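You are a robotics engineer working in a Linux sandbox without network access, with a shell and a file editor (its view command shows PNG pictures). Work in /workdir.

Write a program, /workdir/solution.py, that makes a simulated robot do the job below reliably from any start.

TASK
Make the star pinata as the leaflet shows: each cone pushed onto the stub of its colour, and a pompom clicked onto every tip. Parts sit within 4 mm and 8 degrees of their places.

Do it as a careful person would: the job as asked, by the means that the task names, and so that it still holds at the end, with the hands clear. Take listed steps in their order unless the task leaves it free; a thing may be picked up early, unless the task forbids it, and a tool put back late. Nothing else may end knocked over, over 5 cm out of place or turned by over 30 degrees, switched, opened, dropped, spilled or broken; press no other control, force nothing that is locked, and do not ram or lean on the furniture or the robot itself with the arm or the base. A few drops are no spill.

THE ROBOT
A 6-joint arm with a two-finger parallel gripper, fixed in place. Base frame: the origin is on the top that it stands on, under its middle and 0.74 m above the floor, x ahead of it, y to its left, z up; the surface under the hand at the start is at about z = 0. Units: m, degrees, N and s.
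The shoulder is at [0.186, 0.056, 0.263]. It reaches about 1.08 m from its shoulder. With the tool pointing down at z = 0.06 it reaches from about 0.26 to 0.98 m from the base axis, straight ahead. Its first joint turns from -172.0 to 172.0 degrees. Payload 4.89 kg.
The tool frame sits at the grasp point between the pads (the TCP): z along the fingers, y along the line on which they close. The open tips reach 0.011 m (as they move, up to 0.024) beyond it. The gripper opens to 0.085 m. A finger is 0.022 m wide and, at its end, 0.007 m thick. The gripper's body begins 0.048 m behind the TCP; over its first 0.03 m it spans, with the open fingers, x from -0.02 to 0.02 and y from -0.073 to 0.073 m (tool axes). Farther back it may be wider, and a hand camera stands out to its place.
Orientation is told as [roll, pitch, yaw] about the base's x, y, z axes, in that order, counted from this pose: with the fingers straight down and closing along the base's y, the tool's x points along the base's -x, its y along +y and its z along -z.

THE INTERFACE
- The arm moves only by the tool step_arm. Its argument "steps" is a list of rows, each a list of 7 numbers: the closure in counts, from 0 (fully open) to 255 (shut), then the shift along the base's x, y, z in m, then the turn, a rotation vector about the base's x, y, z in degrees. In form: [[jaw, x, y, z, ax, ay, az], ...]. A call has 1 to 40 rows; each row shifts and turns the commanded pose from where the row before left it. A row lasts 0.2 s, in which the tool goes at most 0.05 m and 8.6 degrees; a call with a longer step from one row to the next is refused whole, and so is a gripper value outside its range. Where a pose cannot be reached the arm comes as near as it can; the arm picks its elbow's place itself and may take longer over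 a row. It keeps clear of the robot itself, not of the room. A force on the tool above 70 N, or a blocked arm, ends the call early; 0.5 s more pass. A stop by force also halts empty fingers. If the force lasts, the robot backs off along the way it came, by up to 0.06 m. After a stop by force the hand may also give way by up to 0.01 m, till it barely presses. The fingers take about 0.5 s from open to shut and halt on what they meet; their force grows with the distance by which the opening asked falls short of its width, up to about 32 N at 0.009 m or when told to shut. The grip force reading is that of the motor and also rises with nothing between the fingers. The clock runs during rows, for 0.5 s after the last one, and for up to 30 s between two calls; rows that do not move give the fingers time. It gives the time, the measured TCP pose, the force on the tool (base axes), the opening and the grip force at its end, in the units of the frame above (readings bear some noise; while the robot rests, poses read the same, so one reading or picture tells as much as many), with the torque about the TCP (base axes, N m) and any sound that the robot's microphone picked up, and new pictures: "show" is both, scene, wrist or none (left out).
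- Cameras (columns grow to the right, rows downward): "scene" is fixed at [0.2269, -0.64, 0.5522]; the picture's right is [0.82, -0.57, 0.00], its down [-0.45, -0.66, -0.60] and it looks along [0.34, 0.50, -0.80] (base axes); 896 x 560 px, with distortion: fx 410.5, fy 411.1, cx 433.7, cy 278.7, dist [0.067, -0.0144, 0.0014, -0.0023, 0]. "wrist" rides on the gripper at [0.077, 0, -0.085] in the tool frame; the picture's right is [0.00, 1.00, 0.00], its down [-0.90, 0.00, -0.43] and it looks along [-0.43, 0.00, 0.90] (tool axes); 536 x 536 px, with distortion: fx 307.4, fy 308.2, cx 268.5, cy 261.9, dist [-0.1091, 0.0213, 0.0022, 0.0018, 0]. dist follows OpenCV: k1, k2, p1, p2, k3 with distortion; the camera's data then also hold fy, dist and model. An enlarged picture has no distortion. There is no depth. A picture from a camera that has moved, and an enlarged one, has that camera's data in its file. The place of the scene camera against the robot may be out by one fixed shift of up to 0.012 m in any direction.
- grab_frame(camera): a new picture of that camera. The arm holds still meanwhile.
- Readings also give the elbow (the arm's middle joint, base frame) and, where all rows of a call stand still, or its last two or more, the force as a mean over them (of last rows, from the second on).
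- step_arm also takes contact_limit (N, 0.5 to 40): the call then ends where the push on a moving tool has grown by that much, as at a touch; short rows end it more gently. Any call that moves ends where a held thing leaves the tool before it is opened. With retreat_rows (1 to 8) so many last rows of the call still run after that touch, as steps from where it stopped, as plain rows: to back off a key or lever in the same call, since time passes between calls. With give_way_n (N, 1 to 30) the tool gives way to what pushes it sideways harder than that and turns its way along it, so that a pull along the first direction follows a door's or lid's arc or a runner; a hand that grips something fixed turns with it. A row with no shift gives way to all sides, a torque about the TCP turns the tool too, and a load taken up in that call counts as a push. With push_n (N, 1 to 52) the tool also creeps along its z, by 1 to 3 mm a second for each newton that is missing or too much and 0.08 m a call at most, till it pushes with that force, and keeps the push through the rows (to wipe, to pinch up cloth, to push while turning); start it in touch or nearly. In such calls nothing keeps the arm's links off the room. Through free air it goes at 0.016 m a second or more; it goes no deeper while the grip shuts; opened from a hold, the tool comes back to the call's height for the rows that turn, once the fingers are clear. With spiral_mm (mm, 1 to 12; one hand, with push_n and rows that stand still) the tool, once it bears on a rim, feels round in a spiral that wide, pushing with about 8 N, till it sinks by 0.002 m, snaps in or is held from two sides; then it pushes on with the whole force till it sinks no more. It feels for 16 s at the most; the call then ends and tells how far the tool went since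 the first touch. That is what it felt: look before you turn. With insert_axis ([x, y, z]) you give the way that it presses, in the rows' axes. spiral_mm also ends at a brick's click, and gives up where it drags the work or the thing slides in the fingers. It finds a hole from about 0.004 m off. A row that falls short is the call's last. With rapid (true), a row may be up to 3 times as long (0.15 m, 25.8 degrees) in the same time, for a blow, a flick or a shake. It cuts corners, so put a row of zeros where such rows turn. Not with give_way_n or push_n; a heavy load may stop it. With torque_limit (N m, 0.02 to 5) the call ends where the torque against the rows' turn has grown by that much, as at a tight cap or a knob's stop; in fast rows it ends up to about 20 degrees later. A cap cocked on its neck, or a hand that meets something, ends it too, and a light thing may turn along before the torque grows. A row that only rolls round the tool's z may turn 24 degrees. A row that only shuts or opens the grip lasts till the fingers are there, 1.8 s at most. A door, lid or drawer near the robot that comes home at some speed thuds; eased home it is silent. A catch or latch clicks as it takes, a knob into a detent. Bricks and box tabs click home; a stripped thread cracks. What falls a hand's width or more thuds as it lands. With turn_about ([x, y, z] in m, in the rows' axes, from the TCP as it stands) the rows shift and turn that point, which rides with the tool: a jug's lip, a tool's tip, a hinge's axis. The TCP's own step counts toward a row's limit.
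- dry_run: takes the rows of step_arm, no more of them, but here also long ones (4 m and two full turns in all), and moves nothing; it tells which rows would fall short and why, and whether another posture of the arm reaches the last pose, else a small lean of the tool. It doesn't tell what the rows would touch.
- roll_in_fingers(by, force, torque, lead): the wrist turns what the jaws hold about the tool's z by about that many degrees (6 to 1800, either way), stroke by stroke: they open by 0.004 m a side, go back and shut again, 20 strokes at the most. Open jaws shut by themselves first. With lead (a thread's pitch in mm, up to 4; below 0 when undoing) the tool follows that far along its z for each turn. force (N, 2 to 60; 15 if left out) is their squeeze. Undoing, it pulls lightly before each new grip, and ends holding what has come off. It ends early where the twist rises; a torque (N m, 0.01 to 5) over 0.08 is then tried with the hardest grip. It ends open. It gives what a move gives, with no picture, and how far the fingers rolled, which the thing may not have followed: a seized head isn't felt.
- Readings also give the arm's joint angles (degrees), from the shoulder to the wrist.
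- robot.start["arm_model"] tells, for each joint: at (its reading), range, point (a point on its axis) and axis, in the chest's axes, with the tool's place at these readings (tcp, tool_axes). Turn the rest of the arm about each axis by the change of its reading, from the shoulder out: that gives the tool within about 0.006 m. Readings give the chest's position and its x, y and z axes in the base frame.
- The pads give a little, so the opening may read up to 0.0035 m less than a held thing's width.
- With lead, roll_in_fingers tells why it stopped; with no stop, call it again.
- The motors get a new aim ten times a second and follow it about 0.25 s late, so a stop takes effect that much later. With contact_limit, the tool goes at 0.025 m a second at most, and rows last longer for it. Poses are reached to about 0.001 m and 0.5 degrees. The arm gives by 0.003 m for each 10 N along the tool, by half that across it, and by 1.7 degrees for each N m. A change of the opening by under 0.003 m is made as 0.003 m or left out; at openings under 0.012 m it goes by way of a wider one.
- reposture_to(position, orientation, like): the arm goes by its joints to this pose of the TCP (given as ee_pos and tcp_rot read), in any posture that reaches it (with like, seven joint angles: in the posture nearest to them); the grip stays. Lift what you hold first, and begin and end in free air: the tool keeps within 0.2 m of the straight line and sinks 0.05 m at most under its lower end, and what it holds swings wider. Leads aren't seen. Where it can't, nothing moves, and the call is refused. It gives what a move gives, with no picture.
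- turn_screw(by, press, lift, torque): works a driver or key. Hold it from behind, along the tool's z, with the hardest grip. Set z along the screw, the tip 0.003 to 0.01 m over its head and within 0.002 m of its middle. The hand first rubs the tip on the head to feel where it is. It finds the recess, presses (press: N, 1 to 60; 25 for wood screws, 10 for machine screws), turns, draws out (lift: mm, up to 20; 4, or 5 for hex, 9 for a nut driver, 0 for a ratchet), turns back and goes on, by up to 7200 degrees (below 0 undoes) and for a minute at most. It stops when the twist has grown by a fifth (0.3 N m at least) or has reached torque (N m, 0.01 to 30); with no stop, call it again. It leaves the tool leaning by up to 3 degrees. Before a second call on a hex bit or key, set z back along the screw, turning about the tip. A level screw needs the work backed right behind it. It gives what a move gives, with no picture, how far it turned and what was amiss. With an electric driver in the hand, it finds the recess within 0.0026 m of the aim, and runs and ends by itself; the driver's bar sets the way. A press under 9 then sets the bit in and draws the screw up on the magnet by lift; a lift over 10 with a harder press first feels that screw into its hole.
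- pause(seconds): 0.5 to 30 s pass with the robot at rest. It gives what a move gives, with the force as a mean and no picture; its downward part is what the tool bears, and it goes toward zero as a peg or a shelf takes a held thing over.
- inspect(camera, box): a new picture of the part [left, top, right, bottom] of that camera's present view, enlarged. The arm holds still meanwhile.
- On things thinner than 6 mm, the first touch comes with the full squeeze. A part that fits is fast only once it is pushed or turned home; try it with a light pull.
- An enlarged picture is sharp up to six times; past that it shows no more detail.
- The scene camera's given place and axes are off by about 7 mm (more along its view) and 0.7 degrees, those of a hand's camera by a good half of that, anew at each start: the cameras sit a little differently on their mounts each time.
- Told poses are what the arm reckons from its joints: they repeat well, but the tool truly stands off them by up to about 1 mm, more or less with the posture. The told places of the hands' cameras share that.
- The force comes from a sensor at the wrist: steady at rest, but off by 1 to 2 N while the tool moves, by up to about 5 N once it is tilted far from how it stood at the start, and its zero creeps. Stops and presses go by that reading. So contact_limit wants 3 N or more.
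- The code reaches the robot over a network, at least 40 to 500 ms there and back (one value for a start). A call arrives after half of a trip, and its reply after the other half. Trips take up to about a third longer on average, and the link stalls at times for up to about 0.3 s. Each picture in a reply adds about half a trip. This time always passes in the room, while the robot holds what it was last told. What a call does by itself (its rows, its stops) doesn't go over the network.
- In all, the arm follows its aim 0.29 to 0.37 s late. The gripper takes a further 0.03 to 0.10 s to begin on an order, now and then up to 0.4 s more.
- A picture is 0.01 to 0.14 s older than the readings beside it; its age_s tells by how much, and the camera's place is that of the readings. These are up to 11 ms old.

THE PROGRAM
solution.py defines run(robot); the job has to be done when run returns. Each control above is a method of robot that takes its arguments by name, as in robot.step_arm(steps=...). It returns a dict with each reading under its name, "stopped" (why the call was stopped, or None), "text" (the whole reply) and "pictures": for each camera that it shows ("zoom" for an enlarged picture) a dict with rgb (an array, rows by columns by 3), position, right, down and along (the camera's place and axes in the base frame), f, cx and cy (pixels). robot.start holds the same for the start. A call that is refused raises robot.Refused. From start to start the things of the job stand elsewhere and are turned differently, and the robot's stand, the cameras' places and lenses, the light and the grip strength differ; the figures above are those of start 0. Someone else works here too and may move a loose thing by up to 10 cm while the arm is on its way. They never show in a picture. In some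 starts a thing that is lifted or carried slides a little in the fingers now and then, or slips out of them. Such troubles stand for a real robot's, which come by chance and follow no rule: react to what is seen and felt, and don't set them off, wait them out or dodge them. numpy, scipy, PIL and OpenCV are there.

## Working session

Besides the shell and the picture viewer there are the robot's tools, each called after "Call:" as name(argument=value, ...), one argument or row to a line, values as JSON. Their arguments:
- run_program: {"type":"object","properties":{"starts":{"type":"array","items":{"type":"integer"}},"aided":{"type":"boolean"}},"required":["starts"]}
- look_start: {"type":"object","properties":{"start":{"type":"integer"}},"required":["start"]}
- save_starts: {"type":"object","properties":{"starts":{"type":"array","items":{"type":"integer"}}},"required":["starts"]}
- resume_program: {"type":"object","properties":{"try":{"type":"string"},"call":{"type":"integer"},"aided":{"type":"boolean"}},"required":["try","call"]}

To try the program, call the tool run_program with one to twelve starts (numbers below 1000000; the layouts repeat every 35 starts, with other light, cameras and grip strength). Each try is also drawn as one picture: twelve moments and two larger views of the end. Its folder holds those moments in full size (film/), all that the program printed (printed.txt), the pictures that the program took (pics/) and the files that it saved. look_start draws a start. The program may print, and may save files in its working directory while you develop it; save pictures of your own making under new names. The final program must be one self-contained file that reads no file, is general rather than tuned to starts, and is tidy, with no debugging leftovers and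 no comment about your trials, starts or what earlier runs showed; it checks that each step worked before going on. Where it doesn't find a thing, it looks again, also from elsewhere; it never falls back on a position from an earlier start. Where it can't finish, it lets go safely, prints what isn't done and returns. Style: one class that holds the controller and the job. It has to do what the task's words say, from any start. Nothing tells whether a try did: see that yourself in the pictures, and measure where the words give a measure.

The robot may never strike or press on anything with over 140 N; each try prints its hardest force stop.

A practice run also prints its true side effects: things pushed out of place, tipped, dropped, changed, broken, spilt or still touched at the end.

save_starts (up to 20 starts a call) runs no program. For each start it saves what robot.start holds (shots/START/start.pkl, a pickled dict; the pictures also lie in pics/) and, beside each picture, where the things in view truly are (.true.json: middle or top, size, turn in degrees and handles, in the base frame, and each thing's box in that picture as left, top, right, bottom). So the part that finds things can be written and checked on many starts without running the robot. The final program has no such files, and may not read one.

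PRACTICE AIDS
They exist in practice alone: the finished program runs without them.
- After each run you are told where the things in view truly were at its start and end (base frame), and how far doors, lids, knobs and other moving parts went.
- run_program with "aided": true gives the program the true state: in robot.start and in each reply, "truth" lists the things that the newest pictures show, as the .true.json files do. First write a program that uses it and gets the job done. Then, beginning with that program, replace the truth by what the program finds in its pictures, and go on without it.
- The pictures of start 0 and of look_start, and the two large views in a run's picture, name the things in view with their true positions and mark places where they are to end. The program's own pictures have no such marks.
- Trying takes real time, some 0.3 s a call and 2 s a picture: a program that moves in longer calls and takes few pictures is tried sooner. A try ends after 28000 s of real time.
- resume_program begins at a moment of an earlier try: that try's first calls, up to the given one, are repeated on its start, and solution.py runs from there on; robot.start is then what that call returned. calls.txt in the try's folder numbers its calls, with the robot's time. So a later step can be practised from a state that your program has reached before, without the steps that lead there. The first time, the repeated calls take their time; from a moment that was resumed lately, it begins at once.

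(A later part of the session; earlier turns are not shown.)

```bash
cd /workdir && sed -n 1,275p src/b_vision.py
```

```text
def lathe(profile):
    """A solid of revolution about z, as rings of points. The solid fills the room between successive rings."""
    heights, radii = np.array(profile, float).T
    along = np.concatenate([[0.0], np.cumsum(np.hypot(np.diff(heights), np.diff(radii)))])
    stations = np.union1d(along, np.arange(0, along[-1], 0.012))
    return np.array([np.interp(s, along, radii) * direction(np.arange(0, 360, 7.5)) + np.interp(s, along, heights) * UP
                     for s in stations])


def leaflet_sheet(reach):
    """A sheet as wide as the leaflet that runs from the middle of its lower edge along a vector."""
    return np.array([[(x, 0, 0) + t * reach for t in np.linspace(0, 1, 12)]
                     for x in np.linspace(-1, 1, 12) * LEAFLET_WIDTH / 2])


SHAPES = {
    "cone": lathe([(0.0, 0.0211), (0.014, 0.0212), (0.022, 0.0203), (0.0226, 0.0194), (PIN_FOOT, 0.0046),
                   (PIN_FOOT + 1e-4, 0.0033), (0.098, 0.0033), (CONE_LENGTH, 0.0025)]),
    "pompom": lathe([(0.0, 0.0118), (0.007, 0.0136), (0.012, 0.0142), (0.018, 0.0142), (0.0225, 0.0127),
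                     (0.0265, 0.0093), (0.028, 0.0045)]),
    "rosette": np.array([[r * direction(b) + h * UP for r, h in ((0.0166, 0), (0.0265, 0), (0.0265, ROSETTE_HEIGHT),
                                                                 (0.0166, ROSETTE_HEIGHT))]
                         for b in np.linspace(0, 360, 49)]),
    "sphere": lathe([(-BALL_RADIUS * np.cos(a), BALL_RADIUS * np.sin(a)) for a in np.linspace(0.3, 2.8, 8)]),
    "foot": lathe([(-BALL_HEIGHT, 0.053), (0.006 - BALL_HEIGHT, 0.053), (-0.05, 0.028)]),
    **{name: lathe([(COLLAR_TOP - 0.0015, COLLAR_RADIUS), (COLLAR_TOP, COLLAR_RADIUS), (COLLAR_TOP + 1e-4, STUB_RADIUS),
                    (end - STUB_CHAMFER, STUB_RADIUS), (end, STUB_RADIUS - STUB_CHAMFER)])
       for name, end in (("side stub", SIDE_STUB_END), ("top stub", TOP_STUB_END))},
    "ringed stub": lathe([(COLLAR_TOP + ROSETTE_HEIGHT, STUB_RADIUS), (TOP_STUB_END - STUB_CHAMFER, STUB_RADIUS),
                          (TOP_STUB_END, STUB_RADIUS - STUB_CHAMFER)]),
    "board": leaflet_sheet(LEAFLET_HEIGHT * direction(90, LEAFLET_LEAN)),
    "stand": leaflet_sheet(LEAFLET_DEPTH * direction(90)),
    "plate": PLATE_HALF * np.array([[(-1, -1, z), (1, -1, z), (1, 1, z), (-1, 1, z)] for z in (-1, 1)]),
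}


def piece(shape, colour, origin, axes):
    """A placed solid. Without a colour it only hides what lies behind it."""
    return Record(rings=SHAPES[shape], colour=colour, origin=np.asarray(origin, float), axes=axes)


def project(view, points):
    """Pixels of points; those behind the camera fall far outside the picture."""
    local = (points - view.eye) @ view.axes
    return view.centre + view.f * local[..., :2] / np.maximum(local[..., 2:], 1e-3)


def rays(view, pixels):
    flat = (np.asarray(pixels, float) - view.centre) / view.f
    return np.concatenate([flat, np.ones(flat.shape[:-1] + (1,))], -1) @ view.axes.T


def sample(image, pixels, outside=0):
    """The values of an image at pixels."""
    x, y = np.moveaxis(np.rint(np.clip(pixels, -1, 1e4)).astype(int), -1, 0)
    inside = (x >= 0) & (y >= 0) & (x < image.shape[1]) & (y < image.shape[0])
    return np.where(inside, image[y * inside, x * inside], outside)


def silhouette(view, solid):
    mask = np.zeros(view.rgb.shape[:2], np.uint8)
    points = solid.origin + solid.rings @ solid.axes.T
    ahead = (((points - view.eye) @ view.axes[:, 2]) > 0.005).all(1)
    rings = np.rint(16 * np.clip(project(view, points), -2e4, 2e4)).astype(np.int32)
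    for k in np.flatnonzero(ahead[1:] & ahead[:-1]):
        cv2.fillConvexPoly(mask, cv2.convexHull(np.vstack(rings[k:k + 2])), 1, shift=4)
    return mask


def table_colour(rgb, blind, former):
    """The colour of the table in a picture, or the former one if the picture shows little of it."""
    pixels = rgb[::4, ::4][~blind[::4, ::4]].astype(float)
    ratio = pixels / former
    alike = (ratio.min(1) > 0.82 * ratio.max(1)) & (pixels[:, 1] > 35)
    return np.median(pixels[alike], 0) if alike.mean() > 0.2 else former


def colour_masks(smooth, table):
    """Which pixels may show each colour, and their hues."""
    hue, saturation, value = cv2.split(cv2.cvtColor(smooth / table.astype(np.float32), cv2.COLOR_RGB2HSV))
    hue = (hue + 125) % 360 - 125
    masks = {colour: np.any([(hue >= h0) & (hue <= h1) & (saturation >= s0) & (saturation <= s1)
                             & (value >= v0) & (value <= v1) for (h0, h1), (s0, s1), (v0, v1) in ranges], 0)
             for colour, ranges in COLOURS.items()}
    masks["yellow"] |= smooth[..., :2].min(-1) > 245  # the gold foil glares
    return masks, hue


def hidden_by_hand(view, opening, margin):
    """Which pixels the fingers or the palm may cover."""
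    size, tip = view.rgb.shape[0], finger_reach(opening)
    grid = (np.mgrid[0:size:4, 0:size:4].T + 1.5).astype(float)
    eye, lines = view.tool[1].T @ (view.eye - view.tool[0]), unit(rays(view, grid)) @ view.tool[1]
    spheres = hand_spheres(opening)
    spheres = spheres[(spheres[:, 2] < tip - 0.04) & (spheres[:, 2] > -0.09)]
    middles = spheres[:, :3] - eye
    hidden = ((middles ** 2).sum(1) - np.maximum(lines @ middles.T, 0) ** 2 < (spheres[:, 3] + margin) ** 2).any(-1)
    hidden |= -lines[..., 0] > 1.5 * lines[..., 2]
    half = np.array([0.011, 0.0055, 0.019]) + margin
    for side in (-1, 1):
        middle = np.array([0, side * (opening / 2 + 0.0055), tip - 0.019]) - eye
        walls = np.array([middle - half, middle + half])[:, None, None] / (lines + 1e-9)
        hidden |= walls.min(0).max(-1) < walls.max(0).min(-1)
    return cv2.resize(hidden.astype(np.uint8), (size, size), interpolation=cv2.INTER_NEAREST) > 0


def grow(mask, pixels):
    size = 2 * int(max(1, round(pixels))) + 1
    return cv2.dilate(mask.astype(np.uint8), np.ones((size, size), np.uint8)) > 0


def distance_to(view, solid):
    return np.linalg.norm(solid.origin + solid.axes @ solid.rings.mean((0, 1)) - view.eye)


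def match_outlines(view, pieces, reach):
    """Seeks the outline of each coloured piece in the picture, at most reach (m) from where it should be.

    Yields the piece's index, points on it, their outward normals in the picture, how many pixels farther out
    the picture shows them (NaN if it does not) and the size of a pixel."""
    masks = [silhouette(view, solid) for solid in pieces]
    covered = view.blind.copy()
    for index in np.argsort([distance_to(view, solid) for solid in pieces]):
        solid, mask = pieces[index], masks[index]
        if solid.colour and mask.any():
            pixel = distance_to(view, solid) / view.f
            border = np.vstack(cv2.findContours(mask, cv2.RETR_LIST, cv2.CHAIN_APPROX_NONE)[0])[:, 0]
            border = border[::max(1, len(border) // 200)]
            soft = cv2.GaussianBlur(mask.astype(np.float32), (0, 0), 2.0)
            normals = -unit(np.stack([sample(soft, border + step) - sample(soft, border - step)
                                      for step in np.eye(2)], -1))
            alike = sum((other for k, other in enumerate(masks) if k != index and pieces[k].colour == solid.colour),
                        covered.astype(np.uint8))
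            depth = max(2.0, 0.0015 / pixel)
            seen = np.all([sample(alike, border + t * normals, 1) == 0 for t in (-depth, 0, depth)], 0)
            border, normals = border[seen], normals[seen]
            if len(border) > 3:
                span = max(reach / pixel, 1.5)
                step = max(0.5, span / 24)
                window, edge = int(max(2.0, 0.003 / pixel, span / 2) / step), int(max(1.0, 1.25 / step))
                t = np.arange(-int(span / step) - window, int(span / step) + window + 1) * step
                line = (border[:, None] + t[:, None] * normals[:, None]).astype(np.float32)
                total = np.cumsum(sample(view.masks[solid.colour], line), 1)
                tone = cv2.remap(view.tone, line, None, cv2.INTER_LINEAR, borderMode=cv2.BORDER_REPLICATE)
                k = np.arange(window, len(t) - window)
                gate = (2 * total[:, k] - total[:, k - window] - total[:, k + window]) / window
                contrast = np.linalg.norm(tone[:, k + edge] - tone[:, k - edge], axis=-1)
                best = np.argmax(gate * contrast * (1 - 0.3 * np.abs(t[k]) / span), 1)
                found = (gate[np.arange(len(best)), best] > 0.3) & (best > 0) & (best < len(k) - 1)
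                local = solid.rings.reshape(-1, 3)
                nearest = cKDTree(project(view, solid.origin + local @ solid.axes.T)).query(border)[1]
                yield index, local[nearest], normals, np.where(found, t[k][best], np.nan), pixel
        covered |= mask > 0


def fit_outlines(scenes, start, spread, reaches):
    """Moves a model until its outlines lie on those in the pictures.

    scenes(x) lists (view, pieces) for the parameters x, which may stray from start by about spread.
    Returns the parameters and the share of the outlines that agree with the pictures."""
    start, spread = np.array(start, float), np.array(spread, float)
    x, share = start.copy(), 0.0
    for reach in reaches:
        matches = [(k, *match) for k, (view, pieces) in enumerate(scenes(x))
                   for match in match_outlines(view, pieces, reach)]
        if sum(len(match[2]) for match in matches) < 12:
            return x, 0.0

        def outward(state):
            placed, parts = scenes(state), []
            for k, index, local, normals, _, pixel in matches:
                view, solid = placed[k][0], placed[k][1][index]
                parts.append((project(view, solid.origin + local @ solid.axes.T) * normals).sum(1) * pixel)
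            return np.concatenate(parts)

        gaps = np.concatenate([match[4] * match[5] for match in matches])
        pixels = np.concatenate([np.full(len(match[4]), match[5]) for match in matches])
        found, gaps = ~np.isnan(gaps), np.nan_to_num(gaps)
        now = outward(x)
        slope = np.column_stack([(outward(x + 0.01 * s) - now) / 0.01 for s in np.diag(spread)])
        noise, step = np.maximum(np.maximum(pixels, 0.0003), reach / 4), np.zeros(len(x))
        for _ in range(8):
            weight = found / (noise ** 2 + (gaps - slope @ step) ** 2) / 8
            step = np.linalg.solve((slope.T * weight) @ slope + np.eye(len(x)),
                                   (slope.T * weight) @ gaps - (x - start) / spread)
        x = x + step * spread
        share = np.mean(found & (np.abs(gaps - slope @ step) < np.maximum(0.0009, 1.3 * pixels)))
    return x, float(share)


def likeness(view, solid, hidden):
    """How well a piece explains the picture: its colour within the outline less that just outside it,
    the share of the table just outside it, and the share of the piece that is in sight."""
    mask = silhouette(view, solid)
    band = int(max(3, 0.005 * view.f / distance_to(view, solid)))
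    x, y, w, h = cv2.boundingRect(mask)
    if min(x, y) < 1 or x + w >= mask.shape[1] or y + h >= mask.shape[0] or not w:
        return 0.0, 0.0, 0.0
    window = np.s_[max(0, y - band):y + h + band, max(0, x - band):x + w + band]
    body, shown = mask[window] > 0, ~hidden[window]
    inside, around = body & shown, grow(body, band) & ~body & shown
    if not inside.any() or not around.any():
        return 0.0, 0.0, 0.0
    colour = view.masks[solid.colour][window]
    return (colour[inside].sum() / (inside.sum() + colour[around].sum()), view.masks["table"][window][around].mean(),
            inside.sum() / body.sum())


def part_piece(part, colour=True):
    return piece(part.kind, colour and part.colour, part.base, frame_along(part.axis, SLANT))


def resting(kind, colour, spot, posture, bearing=0.0):
    """A part on the table, 'upright' or 'lying', with its middle above a spot."""
    length, radius, dip = RESTING[kind]
    axis, height = (UP, 0.0) if posture == "upright" else (direction(bearing, -dip), radius * np.cos(np.radians(dip)))
    base = np.array([spot[0], spot[1], height]) - 0.35 * length * axis * (1, 1, 0)
    return Record(kind=kind, colour=colour, base=base, axis=axis, spot=np.array(spot[:2]), posture=posture,
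                  bearing=bearing)


def stood_up(pompom):
    """A pompom is about as long as it is wide. Only to be moved, it can be gripped as if it stood, however it lies."""
    return resting(pompom.kind, pompom.colour, pompom.base + POMPOM_LENGTH / 2 * pompom.axis, "upright")


def refit(views, part, others, reaches):
    """A part on the table, moved to where the pictures show it, and how well it agrees with them."""
    def moved(x):
        return resting(part.kind, part.colour, x[:2], part.posture, x[2])

    x, share = fit_outlines(lambda x: [(view, [part_piece(moved(x))] + others) for view in views],
                            [*part.spot, part.bearing], [0.02, 0.02, 30.0], reaches)
    return moved(x), share


def explain_blob(view, kind, colour, middle, hidden, postures):
    """The pose on the table in which a part best explains a blob round a pixel, and its likeness."""
    tried = []
    for posture in postures:
        for bearing in np.arange(0, 360, 20) if posture == "lying" else [0.0]:
            aim, part = middle, None
            for _ in range(2):
                ray = rays(view, aim)
                part = resting(kind, colour, view.eye - ray * (view.eye[2] - 0.015) / min(ray[2], -0.1), posture, bearing)
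                moments = cv2.moments(silhouette(view, part_piece(part)), True)
                if moments["m00"]:
                    aim = aim + middle - np.array([moments["m10"], moments["m01"]]) / moments["m00"]
            tried.append((likeness(view, part_piece(part), hidden)[0], part))
    return max(tried, key=lambda entry: entry[0])


def find_parts(view, kinds, others):
    """The parts of the given (kind, colour) that stand or lie on the table in a picture."""
    hidden = view.blind.copy()
    for solid in others:
        hidden |= grow(silhouette(view, solid), 2)
    found = []
    for kind, colour in kinds:
        mask = (view.masks[colour] & ~hidden).astype(np.uint8)
        mask = cv2.morphologyEx(mask, cv2.MORPH_CLOSE, np.ones((3, 3), np.uint8))
        count, labels, stats, middles = cv2.connectedComponentsWithStats(mask)
        for label in range(1, count):
            ray = rays(view, middles[label])
            depth = view.eye[2] / max(-ray[2], 1e-3)
            area = stats[label, cv2.CC_STAT_AREA] * (depth / view.f) ** 2 / np.linalg.norm(ray)
            spot = view.eye + depth * ray
            if not 0.3 < area / BLOB_AREA[kind] < 2.6 or depth > 1.0 or np.linalg.norm(spot - SHOULDER) > 1.25:
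                continue
            x, y, w, h = stats[label, :4]
            if min(x, y) < 2 or max(x + w, y + h) > len(mask) - 2:
                continue
            low, high = MIDDLE_HUE.get(colour, (-125, 235))
            if not low < np.median(view.hue[labels == label]) < high:
                continue
```

```bash
cd /workdir && cat src/c_motion.py src/d_plan.py | cut -c1-170 | head -270
```

```text
class Setback(Exception):
    """A step did not work out; it can be tried again."""


class Pinata:
    """The controller and the job."""

    def __init__(self, robot):
        self.robot, self.reading = robot, robot.start
        self.aim, self.opening = (self.tcp, self.axes), self.reading["gripper_width"]
        self.lens = robot.start["pictures"]["wrist"]
        self.mount, self.table = np.zeros(6), 130 * TABLE_TINT
        self.ball = self.leaflet = self.held = self.lost = None
        self.loose, self.ground, self.trail, self.calibrated = [], [], [], False
        self.fitted, self.clicked, self.pressed = set(), set(), set()
        self.overshoot, self.swung, self.setbacks, self.sounds = 0.006, 0.0, 0, ""
        self.random = np.random.default_rng(0)

    # ------------------------------------------------------------------ the room

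    def obstacles(self, skip=None):
        return kit_spheres(self.ball, self.fitted, self.loose, skip)

    def clearance(self, q, opening, obstacles, load=None):
        """The least gap between the robot and the room for joint angles (n, 6); NaN counts as a clash.

        The fingers have to work close to things: they get an allowance, and count as clear of the table
        unless they all but touch it."""
        q = np.atleast_2d(q)
        gaps = np.full(len(q), -1.0)
        hand = hand_spheres(opening)
        fingers = np.flatnonzero(hand[:, 2] > -0.042)
        carried = np.zeros((0, 4)) if load is None else load
        hand = np.vstack([hand, carried])
        valid = np.flatnonzero(~np.isnan(q).any(1))
        for chunk in np.array_split(valid, len(valid) // 200 + 1):
            if not len(chunk):
                continue
            side, elbow, wrist, link, tcp, axes = arm_frames(q[chunk])
            bend = wrist + WRIST_SIDE * side
            arm = [(SHOULDER + 0.14 * side, 0.08), (elbow + 0.13 * side, 0.075), (elbow + 0.02 * side, 0.07)]
            arm += [(SHOULDER + 0.138 * side + t * (elbow - SHOULDER), 0.062) for t in np.linspace(0.2, 0.9, 8)]
            upper = len(arm)
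            arm += [(elbow + 0.007 * side + t * (wrist - elbow), 0.05) for t in np.linspace(0.2, 0.9, 7)]
            outer = len(arm) - 3
            arm += [(wrist + t * side, 0.049) for t in (-0.018, 0.02, 0.06)]
            arm += [(bend + t * link, 0.048) for t in (-0.022, 0.01, 0.05)]
            arm += [(tcp - t * axes[..., 2], 0.047) for t in (0.264, 0.235, 0.2, 0.17)]
            points = np.concatenate([np.stack([p for p, _ in arm], 1),
                                     tcp[:, None] + hand[:, :3] @ axes.transpose(0, 2, 1)], 1)
            radii = np.concatenate([[r for _, r in arm], hand[:, 3]])
            squares = ((points ** 2).sum(-1)[..., None] + (obstacles[:, :3] ** 2).sum(-1)
                       - 2 * points @ obstacles[:, :3].T)
            gap = (np.sqrt(np.maximum(squares, 0)) - obstacles[:, 3]).min(-1)
            low = len(arm) + fingers
            gap[:, low] += 0.008
            paper = leaflet_distance(self.leaflet, points)
            paper[:, 0], paper[:, 3:5] = 1.0, paper[:, 3:5] + (0.025, 0.012)
            gap = np.minimum(gap, paper) - radii
            height = points[..., 2] - radii
            height[:, low] = np.where(height[:, low] > 0.0005, 1.0, height[:, low] - 0.0005)
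            height[:, len(radii) - len(carried):] = 1.0
            gap = np.minimum(gap, height)
            pole = np.linalg.norm(points[..., :2] - POLE, axis=-1)
            gap = np.minimum(gap, np.minimum(pole - 0.04, np.maximum(pole - 0.3, POLE_HEAD - points[..., 2])) - radii)
            far = points[:, outer:]
            column = np.maximum(np.linalg.norm(far[..., :2] - SHOULDER[:2], axis=-1) - 0.087, far[..., 2] - 0.345)
            pedestal = np.maximum(np.linalg.norm(far[..., :2], axis=-1) - 0.125, far[..., 2] - 0.08)
            own = np.minimum.reduce([box_distance(far - PLATE_MIDDLE, PLATE_HALF), column, pedestal])
            inner = np.linalg.norm(far[:, 3:, None] - points[:, None, :upper], axis=-1) - radii[:upper] - 0.007
            own[:, 3:] = np.minimum(own[:, 3:], inner.min(-1))
            forearm = (np.linalg.norm(points[:, len(arm):, None] - points[:, None, upper:upper + 7], axis=-1)
                       - radii[upper:upper + 7])
            own[:, len(arm) - outer:] = np.minimum(own[:, len(arm) - outer:], forearm.min(-1))
            gap[:, outer:] = np.minimum(gap[:, outer:], own - radii[outer:])
            gaps[chunk] = gap.min(1)
        return gaps

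    # ------------------------------------------------------------------ moving

    @property
    def tcp(self):
        return np.array(self.reading["ee_pos"], float)

    @property
    def axes(self):
        return Rotation.from_euler("xyz", self.reading["tcp_rot"], degrees=True).as_matrix() @ TOOL_DOWN

    @property
    def joints(self):
        return np.delete(np.array(self.reading["joint angles"], float), 2)

    def load(self):
        """Spheres in the tool frame that cover what the fingers hold."""
        return None if self.held is None else part_spheres(self.held.kind, self.held.base, self.held.axis)

    def fingers_hold(self, kind):
        return self.reading["grip_force"] > 1.2 and -0.004 < self.reading["gripper_width"] - GRIPS[kind].width < 0.005

    def note(self, reading):
        """Takes in a reply, and with it the sounds and whether the fingers still hold their part."""
        self.reading = reading
        self.sounds += str(reading.get("heard", ""))
        if self.held and not self.fingers_hold(self.held.kind):
            kind, self.held, self.lost, self.aim = self.held.kind, None, self.tcp, (self.tcp, self.axes)
            raise Setback(f"the {kind} has slipped from the fingers")

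    def send(self, rows, **options):
        """Runs rows of (shift, turn). Returns whether all of them ran to their end."""
        jaw = int(np.clip(round(255 * (1 - self.opening / FULL_OPENING)), 0, 255))
        for first in range(0, len(rows), 40):
            batch = np.array(rows[first:first + 40], float)
            self.note(self.robot.step_arm(steps=[[jaw, *row] for row in batch.tolist()], **options))
            for row in batch:
                self.aim = (self.aim[0] + row[:3], Rotation.from_rotvec(row[3:], degrees=True).as_matrix() @ self.aim[1])
            if self.reading["stopped"] or any(words in self.reading["text"] for words in CUT_SHORT):
                self.aim = (self.tcp, self.axes)
                return False
        return True

    @staticmethod
    def rows_through(poses, pace, swing):
        """Rows that lead through tool poses, at most pace (m) and swing (degrees) a row."""
        rows = []
        for (p0, r0), (p1, r1) in zip(poses, poses[1:]):
            shift, twist = p1 - p0, turn_between(r0, r1)
            count = int(max(1, np.ceil(np.linalg.norm(shift) / pace), np.ceil(np.linalg.norm(twist) / swing)))
            rows += [np.concatenate([shift, twist]) / count] * count
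        return rows

    def glide(self, tcp, axes=None, pace=0.015, **options):
        """Moves the tool along a straight line."""
        goal = (np.asarray(tcp, float), self.aim[1] if axes is None else axes)
        return self.send(self.rows_through([self.aim, goal], pace, 6.0), **options)

    def settle(self, tcp, axes):
        """Moves along a straight line, then takes out what the joints' friction leaves of the way."""
        arrived = self.glide(tcp, axes)
        for _ in range(4):
            if not arrived or np.linalg.norm(tcp - self.tcp) < 0.0004:
                break
            arrived = self.glide(self.aim[0] + 0.8 * (tcp - self.tcp))
        if not arrived:
            raise Setback("the hand was stopped on its way in")

    def set_fingers(self, opening):
        self.opening = opening
        self.send([np.zeros(6)])

    def rest(self):
        """Lets the arm come to rest. Returns the force on the tool."""
        self.note(self.robot.pause(seconds=0.5))
        return np.array(self.reading["wrist_force"], float)

    @staticmethod
    def between(q0, q1, spacing=1.5):
        weights = np.array([1.0, 1.0, 0.8, 0.5, 0.5, 0.2])
        count = int(np.ceil(np.linalg.norm((q1 - q0) * weights) / spacing))
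        return np.linspace(q0, q1, max(count, 1) + 1)

    def find_path(self, start, goal, opening, load, margin):
        """Joint waypoints that keep the margin from the room, but for what the two ends lack of it."""
        obstacles = self.obstacles()
        ends = np.array([start, goal])
        end_gaps = self.clearance(ends, opening, obstacles, load)
        end_places = arm_frames(ends)[4]

        def free(q0, q1):
            q = self.between(q0, q1)
            places = arm_frames(q)[4]
            away = np.linalg.norm(places[:, None] - end_places, axis=-1)
            needed = np.minimum(margin, (end_gaps - 0.003 + 0.15 * away).min(1))
            floor = np.minimum(0.07, (end_places[:, 2] - 0.003 + 0.1 * away).min(1))
            return bool((places[:, 2] >= floor).all()
                        and (self.clearance(q[::4], opening, obstacles, load) >= needed[::4]).all()
                        and (self.clearance(q, opening, obstacles, load) >= needed).all())

        if free(start, goal):
            return [start, goal]
        trees = [[(start, None)], [(goal, None)]]
        for tree in trees:
            _, _, _, _, tcp, axes = arm_frames(tree[0][0])
            for rise in (0.05, 0.1, 0.16, 0.24):
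                for back in (0.0, 0.06):
                    q = joint_angles(tcp + rise * UP - back * axes[:, 2], axes)
                    if not np.isnan(q).any() and free(tree[0][0], q):
                        tree.append((q, 0))
        for q in self.trail[::-1]:
            parent = next((k for k in range(len(trees[0]))[::-1] if free(trees[0][k][0], q)), None)
            trees[0] += [] if parent is None else [(q, parent)]
        pairs = sorted(((i, j) for i in range(len(trees[0])) for j in range(len(trees[1]))), key=sum)
        link = next(((i, j) for i, j in pairs if free(trees[0][i][0], trees[1][j][0])), None)
        low, high = np.maximum(ends.min(0) - 45, JOINT_MIN), np.minimum(ends.max(0) + 45, JOINT_MAX)
        for _ in range(1200):
            if link:
                break
            q = self.random.uniform(low, high)
            if not -80 < q[1] + q[2] - q[3] < 80 or self.clearance(q, opening, obstacles, load)[0] < margin:
                continue
            joined = []
            for tree in trees:
                nearest = np.argsort([np.abs(node - q)[:5].sum() for node, _ in tree])[:3]
                parent = next((int(i) for i in nearest if free(tree[i][0], q)), None)
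                if parent is not None:
                    tree.append((q, parent))
                    joined.append(len(tree) - 1)
            link = joined if len(joined) == 2 else None
        if not link:
            return None
        halves = []
        for tree, index in zip(trees, link):
            halves.append([])
            while index is not None:
                halves[-1].append(tree[index][0])
                index = tree[index][1]
        path = halves[0][::-1] + halves[1]
        for _ in range(25):
            if len(path) < 3:
                break
            i, j = sorted(self.random.choice(len(path) - 1, 2, replace=False))
            a, b = (path[k] + self.random.random() * (path[k + 1] - path[k]) for k in (i, j))
            if free(a, b):
                path = path[:i + 1] + [a, b] + path[j + 1:]
        kept = [0]
        while kept[-1] < len(path) - 1:
            kept.append(next((j for j in range(len(path) - 1, kept[-1] + 1, -1) if free(path[kept[-1]], path[j])),
                             kept[-1] + 1))
        return [path[k] for k in kept]

    def travel(self, tcp, axes):
        """Takes the tool to a pose round all known obstacles."""
        goal = joint_angles(tcp, axes)
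        if np.isnan(goal).any():
            raise Setback("a pose is out of reach")
        opening, load = max(self.opening, self.reading["gripper_width"]), self.load()
        path = next(filter(None, (self.find_path(self.joints, goal, opening, load, margin)
                                  for margin in (0.025, 0.01, 0.003))), None)
        if path is None:
            raise Setback("there is no free way for the arm")
        self.aim, self.trail = (self.tcp, self.axes), path
        poses = [self.aim]
        for q0, q1 in zip(path, path[1:]):
            q = self.between(q0, q1, spacing=0.25)
            _, _, _, _, places, frames = arm_frames(q)
            pace = np.interp(self.clearance(q[::4], opening, self.obstacles(), load), [0.01, 0.08], [0.014, 0.04])
            pace = np.repeat(pace, 4)[:len(q) - 1]
            swing = np.degrees(Rotation.from_matrix(frames[1:] @ frames[:-1].transpose(0, 2, 1)).magnitude())
            cost = np.maximum.reduce([np.linalg.norm(np.diff(places, axis=0), axis=1) / pace, swing / 7.0,
                                      np.abs(np.diff(q, axis=0)).max(1) / 8.0])
            total = np.concatenate([[0.0], np.cumsum(cost)])
            marks = np.linspace(0, total[-1], int(np.ceil(total[-1])) + 1)[1:]
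            for t in np.interp(marks, total, np.linspace(0, 1, len(q))):
                poses.append(tuple(arm_frames(q0 + t * (q1 - q0))[4:]))
        if not self.send(self.rows_through(poses + [(tcp, axes)], 0.048, 8.4)):
            raise Setback("the arm was stopped on its way")


    # ------------------------------------------------------------------ choosing poses

    def ways(self, held, base, axis, moves, obstacles):
        """Tool poses that bring something in the tool frame to a place, with their least clearance over some moves.

        A move is a shift along the axis, a shift back along the fingers, and the opening."""
        tcp, axes = poses_for(held, base, axis)
        gaps = np.ones(len(tcp))
        for out, back, opening in moves:
            open_ways = gaps > 0
            q = joint_angles(tcp + out * axis - back * axes[..., 2], axes)[open_ways]
```

```bash
cd /workdir && cat src/d_plan.py src/e_look.py
```

```text
    # ------------------------------------------------------------------ choosing poses

    def ways(self, held, base, axis, moves, obstacles):
        """Tool poses that bring something in the tool frame to a place, with their least clearance over some moves.

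        A move is a shift along the axis, a shift back along the fingers, and the opening."""
        tcp, axes = poses_for(held, base, axis)
        gaps = np.ones(len(tcp))
        for out, back, opening in moves:
            open_ways = gaps > 0
            q = joint_angles(tcp + out * axis - back * axes[..., 2], axes)[open_ways]
            gaps[open_ways] = np.minimum(gaps[open_ways], self.clearance(q, opening, obstacles))
        return Record(tcp=tcp, axes=axes, gaps=gaps)

    def ways_to_pick(self, held, part, obstacles):
        grip = GRIPS[part.kind]
        moves = [(0, 0, grip.width)] + [(0, back, grip.open) for back in (0, 0.03, 0.06)]
        return self.ways(held, part.base, part.axis, moves, obstacles)

    def ways_to_fit(self, held, stub, ball, obstacles):
        grip, seat = GRIPS[held.kind], seat_of(ball, held.kind, stub)
        moves = [(-seat.depth, back, grip.open) for back in (0, 0.04)] + [(out, 0, grip.width) for out in (0.005, 0.03)]
        ways = self.ways(held, seat.end, seat.axis, moves, obstacles)
        ways.gaps[:] = ways.gaps if abs(held.lean) < STEEPEST_LEAN else -1.0
        return ways

    def ways_to_click(self, stub, ball, obstacles):
        """Tool poses in which the shut fingers touch the top of a pompom, with room to press or tap it."""
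        pompom = star_part(ball, "pompom", stub)
        top = pompom.base + POMPOM_LENGTH * pompom.axis
        if stub == "pink":
            return self.ways(FINGER_TIPS, top, pompom.axis, [(out, 0, 0.0) for out in (-0.005, 0.03)], obstacles)
        moves = [(out, 0, 0.0) for out in (TAP_SWING, 0.03, -0.03)]
        return joined([self.ways(back, top, pompom.axis, moves, obstacles) for back in FINGER_BACKS])

    def ways_to_shift(self, goal):
        """Tool poses in which the fingers can take the ball to a goal: on its top stub as long as that is bare,
        else astride a side cone."""
        ball, options = self.ball, []
        if self.top_is_bare():
            opening, rise = GRIPS["ball"].open, COLLAR_TOP + (("rosette", "pink") in self.fitted) * ROSETTE_HEIGHT
            holds = [(holding("ball", lean), "pink", ball.centre + rise * UP, UP) for lean in GRIPS["ball"].leans]
        else:
            opening, cones = ASTRIDE_OPENING, [star_part(ball, "cone", stub) for stub in STUB_BEARING]
            holds = [(holding("cone", 80), cone.stub, cone.base + 0.047 * cone.axis, cone.axis) for cone in cones]
        for held, stub, base, axis in holds:
            ways = self.ways(held, base, axis, [(0, back, opening) for back in (0.03, 0.06)], self.obstacles(skip=stub))
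            ways.gaps[np.abs(ways.axes[:, 2, 1]) > 0.3] = -1.0
            former = joint_angles(ways.tcp, ways.axes)
            for place, back in [(place, 0.0) for place in places_between(ball, goal)] + [(goal, 0.04)]:
                tcp, axes = carried(ways.tcp - back * ways.axes[..., 2], ways.axes, ball, place)
                q = joint_angles(tcp, axes)
                q[(ways.gaps <= 0) | ~(np.abs(q - former).max(1) < 45)] = np.nan
                obstacles, former = kit_spheres(place, self.fitted, self.loose, stub), q
                ways.gaps = np.minimum(ways.gaps, self.clearance(q, opening, obstacles))
            options.append(ways)
        return joined(options)

    def best_way(self, ways, least=TIGHT):
        """The pose with room to spare, an upright hand and little travel; after setbacks, not always the same."""
        if ways.gaps.max() < least:
            raise Setback("there is no room for the hand")
        q = np.nan_to_num(joint_angles(ways.tcp, ways.axes))
        merit = (np.minimum(ways.gaps, 0.035) - 0.02 * ways.axes[:, 2, 2] - 1e-5 * np.abs(q - self.joints).sum(1)
                 + self.random.normal(0, 0.002 * min(self.setbacks, 3), len(q)))
        best = np.argmax(np.where(ways.gaps >= least, merit, -np.inf))
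        return ways.tcp[best], ways.axes[best]

    def steps_left(self):
        """The leaflet's steps, each without what is done. A pompom that is yet to click comes before all else."""
        left = [[(kind, stub) for kind, stub in step
                 if (kind, stub) not in self.fitted or (kind == "pompom" and stub not in self.clicked)] for step in STEPS]
        return [[entry for entry in step if entry in self.fitted] or step for step in left if step]

    def top_is_bare(self):
        return ("cone", "pink") not in self.fitted

    def parts_for(self, kind, stub):
        return [part for part in self.loose if (part.kind, part.colour) == (kind, PART_COLOUR.get(kind, stub))]

    def room_to_pick(self, part, obstacles):
        return most_room(self.ways_to_pick(held, part, obstacles) for held in grips_for(part.kind))

    def pick_gaps(self, part, loose):
        """The clearance of each way to pick a part, with only some of the loose parts about."""
        obstacles = kit_spheres(self.ball, self.fitted, loose)
        return joined([self.ways_to_pick(held, part, obstacles) for held in grips_for(part.kind)]).gaps

    def swing_for(self, part):
        """How far the leaflet has to be turned back for the arm to pass it to a part, or None if that is no help."""
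        leaflet, nothing, kit = self.leaflet, kit_spheres(None, set(), []), self.obstacles()[1:]
        best, most = None, self.room_to_pick(part, nothing) + 0.002
        for twist in np.arange(LEAFLET_SWING, self.swung + 3, -3.5)[::-1]:
            self.leaflet = swung_back(leaflet, self.swung, twist)
            if (leaflet_distance(self.leaflet, kit[:, :3]) - kit[:, 3]).min() < 0.005:
                break
            room = self.room_to_pick(part, nothing)
            if room > most:
                best, most = twist, room
        self.leaflet = leaflet
        return best

    def room_to_fit(self, kind, stub, ball, obstacles):
        """The clearance that the hand has to put a part on the ball and, if it is a pompom, to click it."""
        room = most_room([self.ways_to_click(stub, ball, obstacles)]) if kind == "pompom" else ROOMY
        if room < 0 or (kind, stub) in self.fitted:
            return room
        return min(room, most_room(self.ways_to_fit(held, stub, ball, obstacles) for held in grips_for(kind)[:3]))

    def room_now(self, ball, hopeless=0.0):
        """The clearance that the hand would have in the easiest work of the present step, were the ball here."""
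        best = hopeless
        for kind, stub in self.steps_left()[0]:
            parts = self.parts_for(kind, stub) if (kind, stub) not in self.fitted else []
            room = self.room_to_fit(kind, stub, ball, kit_spheres(ball, self.fitted, self.loose, stub))
            if parts and room > best:
                room = min(room, max(self.room_to_pick(part, kit_spheres(ball, self.fitted, self.loose, part))
                                     for part in parts))
            best = max(best, room)
            if best >= ROOMY:
                break
        return best

    def room_ahead(self, ball, hopeless=0.0):
        """The least clearance that the hand would have in all the fitting that is left, were the ball here."""
        left, least = [entry for step in self.steps_left() for entry in step], ROOMY
        for kind, stub in sorted(left, key=lambda entry: (entry[0] != "pompom", -outwardness(ball, entry[1]))):
            drift = (kind == "pompom") * TAP_DRIFT * stub_end(ball, stub)[1] * (1, 1, 0)
            place = Record(centre=ball.centre + drift, bearing=ball.bearing)
            star = kit_spheres(place, WHOLE if kind == "pompom" else ARMS, [], stub)
            least = min(least, self.room_to_fit(kind, stub, place, star))
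            if least <= hopeless:
                break
        return least

    def barring(self, goal, things):
        """Those of the loose parts, or the leaflet, that the ball would come too near on its way to a goal."""
        swept = np.array([kit_spheres(place, self.fitted, [])[1:] for place in places_between(self.ball, goal)])
        found = []
        for thing in things:
            if thing is self.leaflet:
                gaps = leaflet_distance(thing, swept[..., :3])
            else:
                spheres = part_spheres(thing.kind, thing.base, thing.axis)
                gaps = (np.linalg.norm(swept[:, :, None, :3] - spheres[:, :3], axis=-1) - spheres[:, 3]).min(-1)
            gaps = (gaps - swept[..., 3]).min(1)
            if gaps.min() < min(0.012, gaps[0] - 0.002):
                found.append(thing)
        return found

    def other_spots(self):
        """Places on the table for the ball, first those that are near and have no loose part on the way."""
        spots = np.array([self.ball.centre * (1, 1, 0), *self.free_spots(self.ball.centre, 0.053)])
        costs = np.linalg.norm(spots - spots[0], axis=1)
        for part in self.loose:
            passing = np.linspace(spots[0], spots, 9)[1:, :, :2] - part.spot
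            costs += 0.15 * (np.linalg.norm(passing, axis=-1).min(0) < 0.075 + RESTING[part.kind][1])
        return [Record(centre=spot + BALL_HEIGHT * UP, bearing=self.ball.bearing + twist)
                for spot in spots[np.argsort(costs)] for twist in (0, -10, 10, -20, 20, 30)]

    def other_bearings(self):
        """Places of the ball turned on its spot, the least turned first."""
        return [Record(centre=self.ball.centre, bearing=self.ball.bearing + way * twist)
                for twist in range(20, 71, 10) for way in (1, -1)]

    def best_place(self, goals, room_at, least):
        """The first goal for the ball that is roomy, else the one with the most room beyond the least.

        Returns it with the ways to take the ball there, or None."""
        fixed = [self.leaflet] + [part for part in self.loose if self.room_to_pick(part, self.obstacles(part)) < TIGHT]
        best = None
        for goal in goals:
            room = room_at(goal, least)
            ways = room > least and not self.barring(goal, fixed) and self.ways_to_shift(goal)
            if ways and ways.gaps.max() >= TIGHT / 2:
                best, least = (goal, ways), room + 0.002
                if room >= ROOMY:
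                    break
        return best

    def choose(self, step):
        """The stub of a step, the loose part and the grip that leave the most room to pick and to fit.

        Where no grip serves for both, it is one to pick with; the part then has to be taken anew elsewhere."""
        kind, options = step[0][0], []
        stubs = [stub for _, stub in step if self.room_to_fit(kind, stub, self.ball, self.obstacles(stub)) >= TIGHT]
        for rank, held in enumerate(grips_for(kind)):
            picks = {}
            for stub in stubs:
                room = self.ways_to_fit(held, stub, self.ball, self.obstacles(stub)).gaps.max()
                for part in self.parts_for(kind, stub):
                    if id(part) not in picks:
                        picks[id(part)] = self.ways_to_pick(held, part, self.obstacles(part)).gaps.max()
                    if picks[id(part)] >= TIGHT:
                        merit = min(room if room >= TIGHT else picks[id(part)] - 9, picks[id(part)], 0.016)
                        options.append((merit - 0.002 * rank + 0.001 * part.score, stub, part, held))
            if options and max(option[0] for option in options) > ROOMY - 0.002 * rank:
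                break
        if not options:
            raise Setback(f"no {kind} can be reached")
        return max(options, key=lambda option: option[0])[1:]
    # ------------------------------------------------------------------ looking

    def picture(self, point=None, radius=0.0):
        """A view through the wrist camera, enlarged round a point if one is given."""
        self.rest()
        lens, size = self.lens, self.lens["rgb"].shape[0]
        matrix = np.array([[lens["f"], 0, lens["cx"]], [0, lens["fy"], lens["cy"]], [0, 0, 1]], float)
        distortion = np.array(lens["dist"], float)
        if point is None:
            shot = self.robot.grab_frame(camera="wrist")["pictures"]["wrist"]
            f = 0.92 * lens["f"]
            straight = np.array([[f, 0, lens["cx"]], [0, f, lens["cy"]], [0, 0, 1]], float)
            rgb = cv2.undistort(shot["rgb"], matrix, distortion, None, straight)
            blind = grow(cv2.undistort(np.full((size, size), 255, np.uint8), matrix, distortion, None, straight) < 255, 1)
        else:
            up, right, ahead = (self.axes.T @ (point - self.tcp) - CAMERA_PLACE) @ turn("y", -CAMERA_TILT)
            local = np.array([[right, -up, max(ahead, 0.02)]])
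            pixel = cv2.projectPoints(local, np.zeros(3), np.zeros(3), matrix, distortion)[0].ravel()
            half = int(np.clip(radius * lens["f"] / local[0, 2], size / 12 + 1, size / 2 - 1))
            x, y = (int(value) for value in np.clip(pixel, half, size - half))
            shot = self.robot.inspect(camera="wrist", box=[x - half, y - half, x + half, y + half])["pictures"]["zoom"]
            f, rgb = shot["f"], shot["rgb"]
            blind = np.zeros(rgb.shape[:2], bool)
        view = remounted(Record(rgb=rgb, f=f, centre=np.array([shot["cx"], shot["cy"]]), tool=(self.tcp, self.axes),
                                told=(np.array(shot["position"], float),
                                      np.column_stack([shot["right"], shot["down"], shot["along"]]))), self.mount)
        view.hand = blind | hidden_by_hand(view, self.reading["gripper_width"], 0.004 if point is None else 0.0015)
        view.blind = view.hand | (grow(silhouette(view, self.held_piece()), 0.02 * f) if self.held else False)
        view.table = table_colour(rgb, view.blind, self.table)
        if point is None:
            self.table = view.table
        smooth = cv2.GaussianBlur(rgb.astype(np.float32), (0, 0), 0.7)
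        view.masks, view.hue = colour_masks(smooth, view.table)
        view.tone = np.sqrt(smooth)
        return view

    def go_and_look(self, point, distance, bearings=(0,), tilts=(0,), rolls=range(0, 360, 20)):
        """Brings the camera to a distance from a point, seen from one of the bearings and tilts from the vertical."""
        b, t, r = (grid.ravel() for grid in np.meshgrid(bearings, tilts, rolls))
        squint = turn("x", 24 if self.held else 0) @ turn("y", CAMERA_TILT - 10)  # past the fingers and their part
        axes = turn("z", b) @ turn("y", t) @ turn("z", r - b) @ squint @ TOOL_DOWN
        tcp = point + distance * direction(b, 90 - t) - axes @ CAMERA_PLACE
        q = joint_angles(tcp, axes)
        gaps = self.clearance(q, self.opening, self.obstacles(), self.load())
        if gaps.max() < 0.02:
            return False
        cost = np.abs(np.nan_to_num(q) - self.joints).sum(1) + 20 * t + self.random.normal(0, 15 * self.setbacks, len(q))
        best = np.argmin(np.where(gaps >= 0.02, cost, np.inf))
        try:
            self.travel(tcp[best], axes[best])
        except Setback:
            return False
        return True

    def look_down_on(self, point, distance):
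        """Brings the camera over a point, or as nearly over it as the arm can."""
        for farther, tilts in ((0.0, (0,)), (0.0, (10, 20, 30)), (0.12, (0, 15, 30, 45))):
            if self.go_and_look(point, distance + farther, range(0, 360, 45) if any(tilts) else (0,), tilts):
                return
        raise Setback("the camera cannot get a view")

    def furniture(self):
        """The pieces that are no part of the kit."""
        return [piece("plate", None, PLATE_MIDDLE, np.eye(3))] + (plain(leaflet_pieces(self.leaflet)) if self.leaflet else [])

    def surroundings(self):
        """All that may hide a loose part."""
        return self.furniture() + (plain(ball_pieces(self.ball, self.fitted)) if self.ball else [])

    def wanted(self):
        """The (kind, colour) of each part that is still to be fitted."""
        return [(kind, PART_COLOUR.get(kind, stub)) for step in STEPS for kind, stub in step
                if (kind, stub) not in self.fitted]

    def missing(self):
        """The (kind, colour) of each wanted part whose place is not known."""
        return list((Counter(self.wanted()) - Counter((part.kind, part.colour) for part in self.loose)).elements())

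    def inland(self, spots):
        """How far spots lie within the part of the table that things have been seen to stand on."""
        if not self.ground:
            return np.full(len(spots), -np.inf)
        hull = cv2.convexHull(1000 * np.array(self.ground, np.float32))
        return np.array([cv2.pointPolygonTest(hull, 1000 * spot[:2], True) for spot in spots]) / 1000

    def take_stock(self, view):
        """Brings the list of loose parts up to date with a picture."""
        others = self.surroundings()
        hidden = view.blind | np.any([silhouette(view, solid) for solid in others], 0)
        self.loose = [part for part in self.loose if not gone(view, part, hidden)]
        for part in find_parts(view, sorted(set(self.wanted())), others):
            if part.posture != "upright" and self.inland([part.spot])[0] < -0.1:
                continue
            part.range, part.time = np.linalg.norm(part.base - view.eye), self.reading["time"]
            same = [old for old in self.loose if np.linalg.norm(old.spot - part.spot)
                    < 0.85 * (RESTING[old.kind][1] + RESTING[part.kind][1])]
            if not same or part.score - part.range > max(old.score - old.range for old in same) - 0.1:
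                self.loose = [old for old in self.loose if not any(old is other for other in same)] + [part]

    def survey(self, enough, distance, start=None):
        """Looks the table over, outward from a point or from the middle of what is known, until enough() says so."""
        grid = np.mgrid[-1:1:distance / 2, -1:1:distance / 2].reshape(2, -1).T + self.random.uniform(0, distance / 2, 2)
        spots = [SHOULDER * (1, 1, 0) + (*spot, 0) for spot in grid
                 if 0.28 < np.linalg.norm(spot) < 0.98 and abs(bearing_of(spot)) < 150]
        views = []
        while spots and not (views and enough(views)):
            known = np.array([part.base for part in self.loose] + [self.ball.centre if self.ball else self.tcp]) * (1, 1, 0)
            middle = known.mean(0) if start is None else start
            costs = [np.linalg.norm(spot - middle) if not self.ball or max(
                self.inland([spot])[0], -np.linalg.norm(known - spot, axis=1).min()) > -0.4 * distance else np.inf
                for spot in spots]
            if min(costs) == np.inf:
                break
            if self.go_and_look(spots.pop(int(np.argmin(costs))), distance, range(0, 360, 45), (0, 12, 24)):
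                views.append(self.picture())
                views[-1].ball = find_ball(views[-1], self.fitted, self.furniture())
                if views[-1].ball and not (self.ball and np.linalg.norm(views[-1].ball.centre - self.ball.centre) < 0.025):
                    self.ball = views[-1].ball
                self.take_stock(views[-1])
        return views

    def look_round(self):
        """Looks for the leaflet without swinging the arm round, as the shoulder might brush it."""
        self.glide(self.tcp + max(0.0, 0.42 - self.tcp[2]) * UP, pace=0.03)
        views, swivel = [], self.joints[0]
        for pan in (55, 90, 125):
            self.travel(*arm_frames([swivel, -15, 85, 65, pan, 0])[4:])
            views.append(self.picture())
            self.ball = self.ball or find_ball(views[-1], self.fitted, self.furniture())
        return self.ball and find_leaflet(views, self.ball, self.surroundings())

    def swing_leaflet(self, leaflet, twist):
        """Turns the leaflet's near end back, out of the arm's way. It has to be found anew afterwards."""
        edge, axes = top_edge(leaflet)
        self.leaflet, self.opening = leaflet, 0.05
        try:
            self.travel(edge - 0.07 * axes[:, 2], axes)
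            self.settle(edge, axes)
            self.set_fingers(0.0)
            goal, self.swung = swung_back(leaflet, self.swung, twist), twist
            self.send(self.rows_through([self.aim, top_edge(goal)], 0.003, 1.0), contact_limit=25.0)
        finally:
            self.leaflet = None
            self.let_go(0.05)
            self.glide(self.aim[0] + 0.1 * UP)

    def free_shoulder(self):
        """Sees to it that the leaflet stands outside the sweep of the shoulder."""
        leaflet = self.look_round()
        if not leaflet or leaflet.share < 0.45:
            return
        for twist in np.linspace(0, LEAFLET_SWING / 3, 6):
            edge, axes = top_edge(swung_back(leaflet, 0.0, twist))
            if np.linalg.norm(edge + LEAFLET_WIDTH / 2 * axes[:, 0] - SHOULDER) > SHOULDER_SWEEP:
                break
        if twist:
            self.swing_leaflet(leaflet, twist)

    def find_room(self):
        """Finds the ball, the leaflet and the parts."""
        def all_found(views):
            return (len(views) >= 5 and self.ball and not self.missing()
                    and find_leaflet(views, self.ball, self.surroundings()))

        if not self.setbacks and not self.calibrated:
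            self.free_shoulder()
        self.opening = FULL_OPENING
        views = self.survey(all_found, 0.62)
        leaflet = self.ball and find_leaflet(views[:8], self.ball, self.surroundings())
        for side in (-50, 50) if leaflet else ():
            if self.go_and_look(leaflet.foot + turn("z", leaflet.bearing) @ (0, 0.07, 0.13), 0.5,
                                leaflet.bearing - 90 + np.array([0.4, 0.7, 1, 1.5]) * side, (25, 35, 45)):
                views.append(self.picture())
        leaflet = leaflet and find_leaflet(views[-2:], self.ball, self.surroundings())
        if not leaflet or leaflet.share < 0.35 - 0.05 * self.setbacks:
            raise Setback("the ball or the leaflet is not to be seen")
        self.leaflet, self.loose = leaflet, [part for part in self.loose if leaflet_distance(leaflet, part.base) > 0.005]
        corners = self.leaflet.foot + [(-0.2, 0, 0), (0.2, 0, 0), (0, 0.15, 0)] @ turn("z", self.leaflet.bearing).T
        self.ground += [point[:2] for point in (*corners, *(self.ball.centre + 0.053 * direction(range(0, 360, 30))))]
        for part in sorted(self.loose, key=lambda part: np.linalg.norm(part.base - self.ball.centre)):
            if part.posture == "upright" and self.inland([part.spot])[0] > -0.25:
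                self.ground += [part.spot + step[:2] for step in 0.02 * direction(range(0, 360, 90))]

    def calibrate(self):
        """Learns from pictures of the ball how the camera sits on its mount."""
        self.look_at_ball()
        views, facing = [], bearing_of(self.ball.centre - SHOULDER)
        for distance, bearing, tilt, roll, aside in MOUNT_VIEWS:
            spread = np.array([0, 20, -20, 40, -40])
            if self.go_and_look(self.ball.centre + aside * direction(facing + roll + 90), distance,
                                facing + bearing + spread, (tilt, tilt + 8), facing + roll + spread):
                views.append(self.picture(self.ball.centre, 0.1))
        if len(views) < 5:
            raise Setback("the ball cannot be seen from enough sides")
        mount, ball, _ = fit_mount(views, self.ball, self.furniture())
        if min(refit_ball([remounted(view, mount)], ball, self.fitted, [], (0.003, 0.0015))[1] for view in views) < 0.5:
            raise Setback("the pictures of the ball disagree")
        self.mount, self.ball, self.calibrated = mount, ball, True

    def look_at_ball(self):
        """Measures the ball from above, and the loose parts round it."""
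        for _ in range(3):
            self.look_down_on(self.ball.centre, 0.52 if self.fitted else 0.44)
            view, former = self.picture(), self.ball
            self.ball = find_ball(view, self.fitted, self.furniture()) or former
            if self.ball is former:
                self.survey(lambda views: views[-1].ball, 0.5, former.centre)
            elif np.linalg.norm(self.ball.centre - former.centre) < 0.04:
                close = self.picture(self.ball.centre, 0.19 if self.fitted else 0.1)
                self.ball, _ = refit_ball([close], self.ball, self.fitted, self.furniture(), (0.004, 0.002, 0.0015))
                self.take_stock(view)
                return close
        raise Setback("the ball is not to be seen")
```

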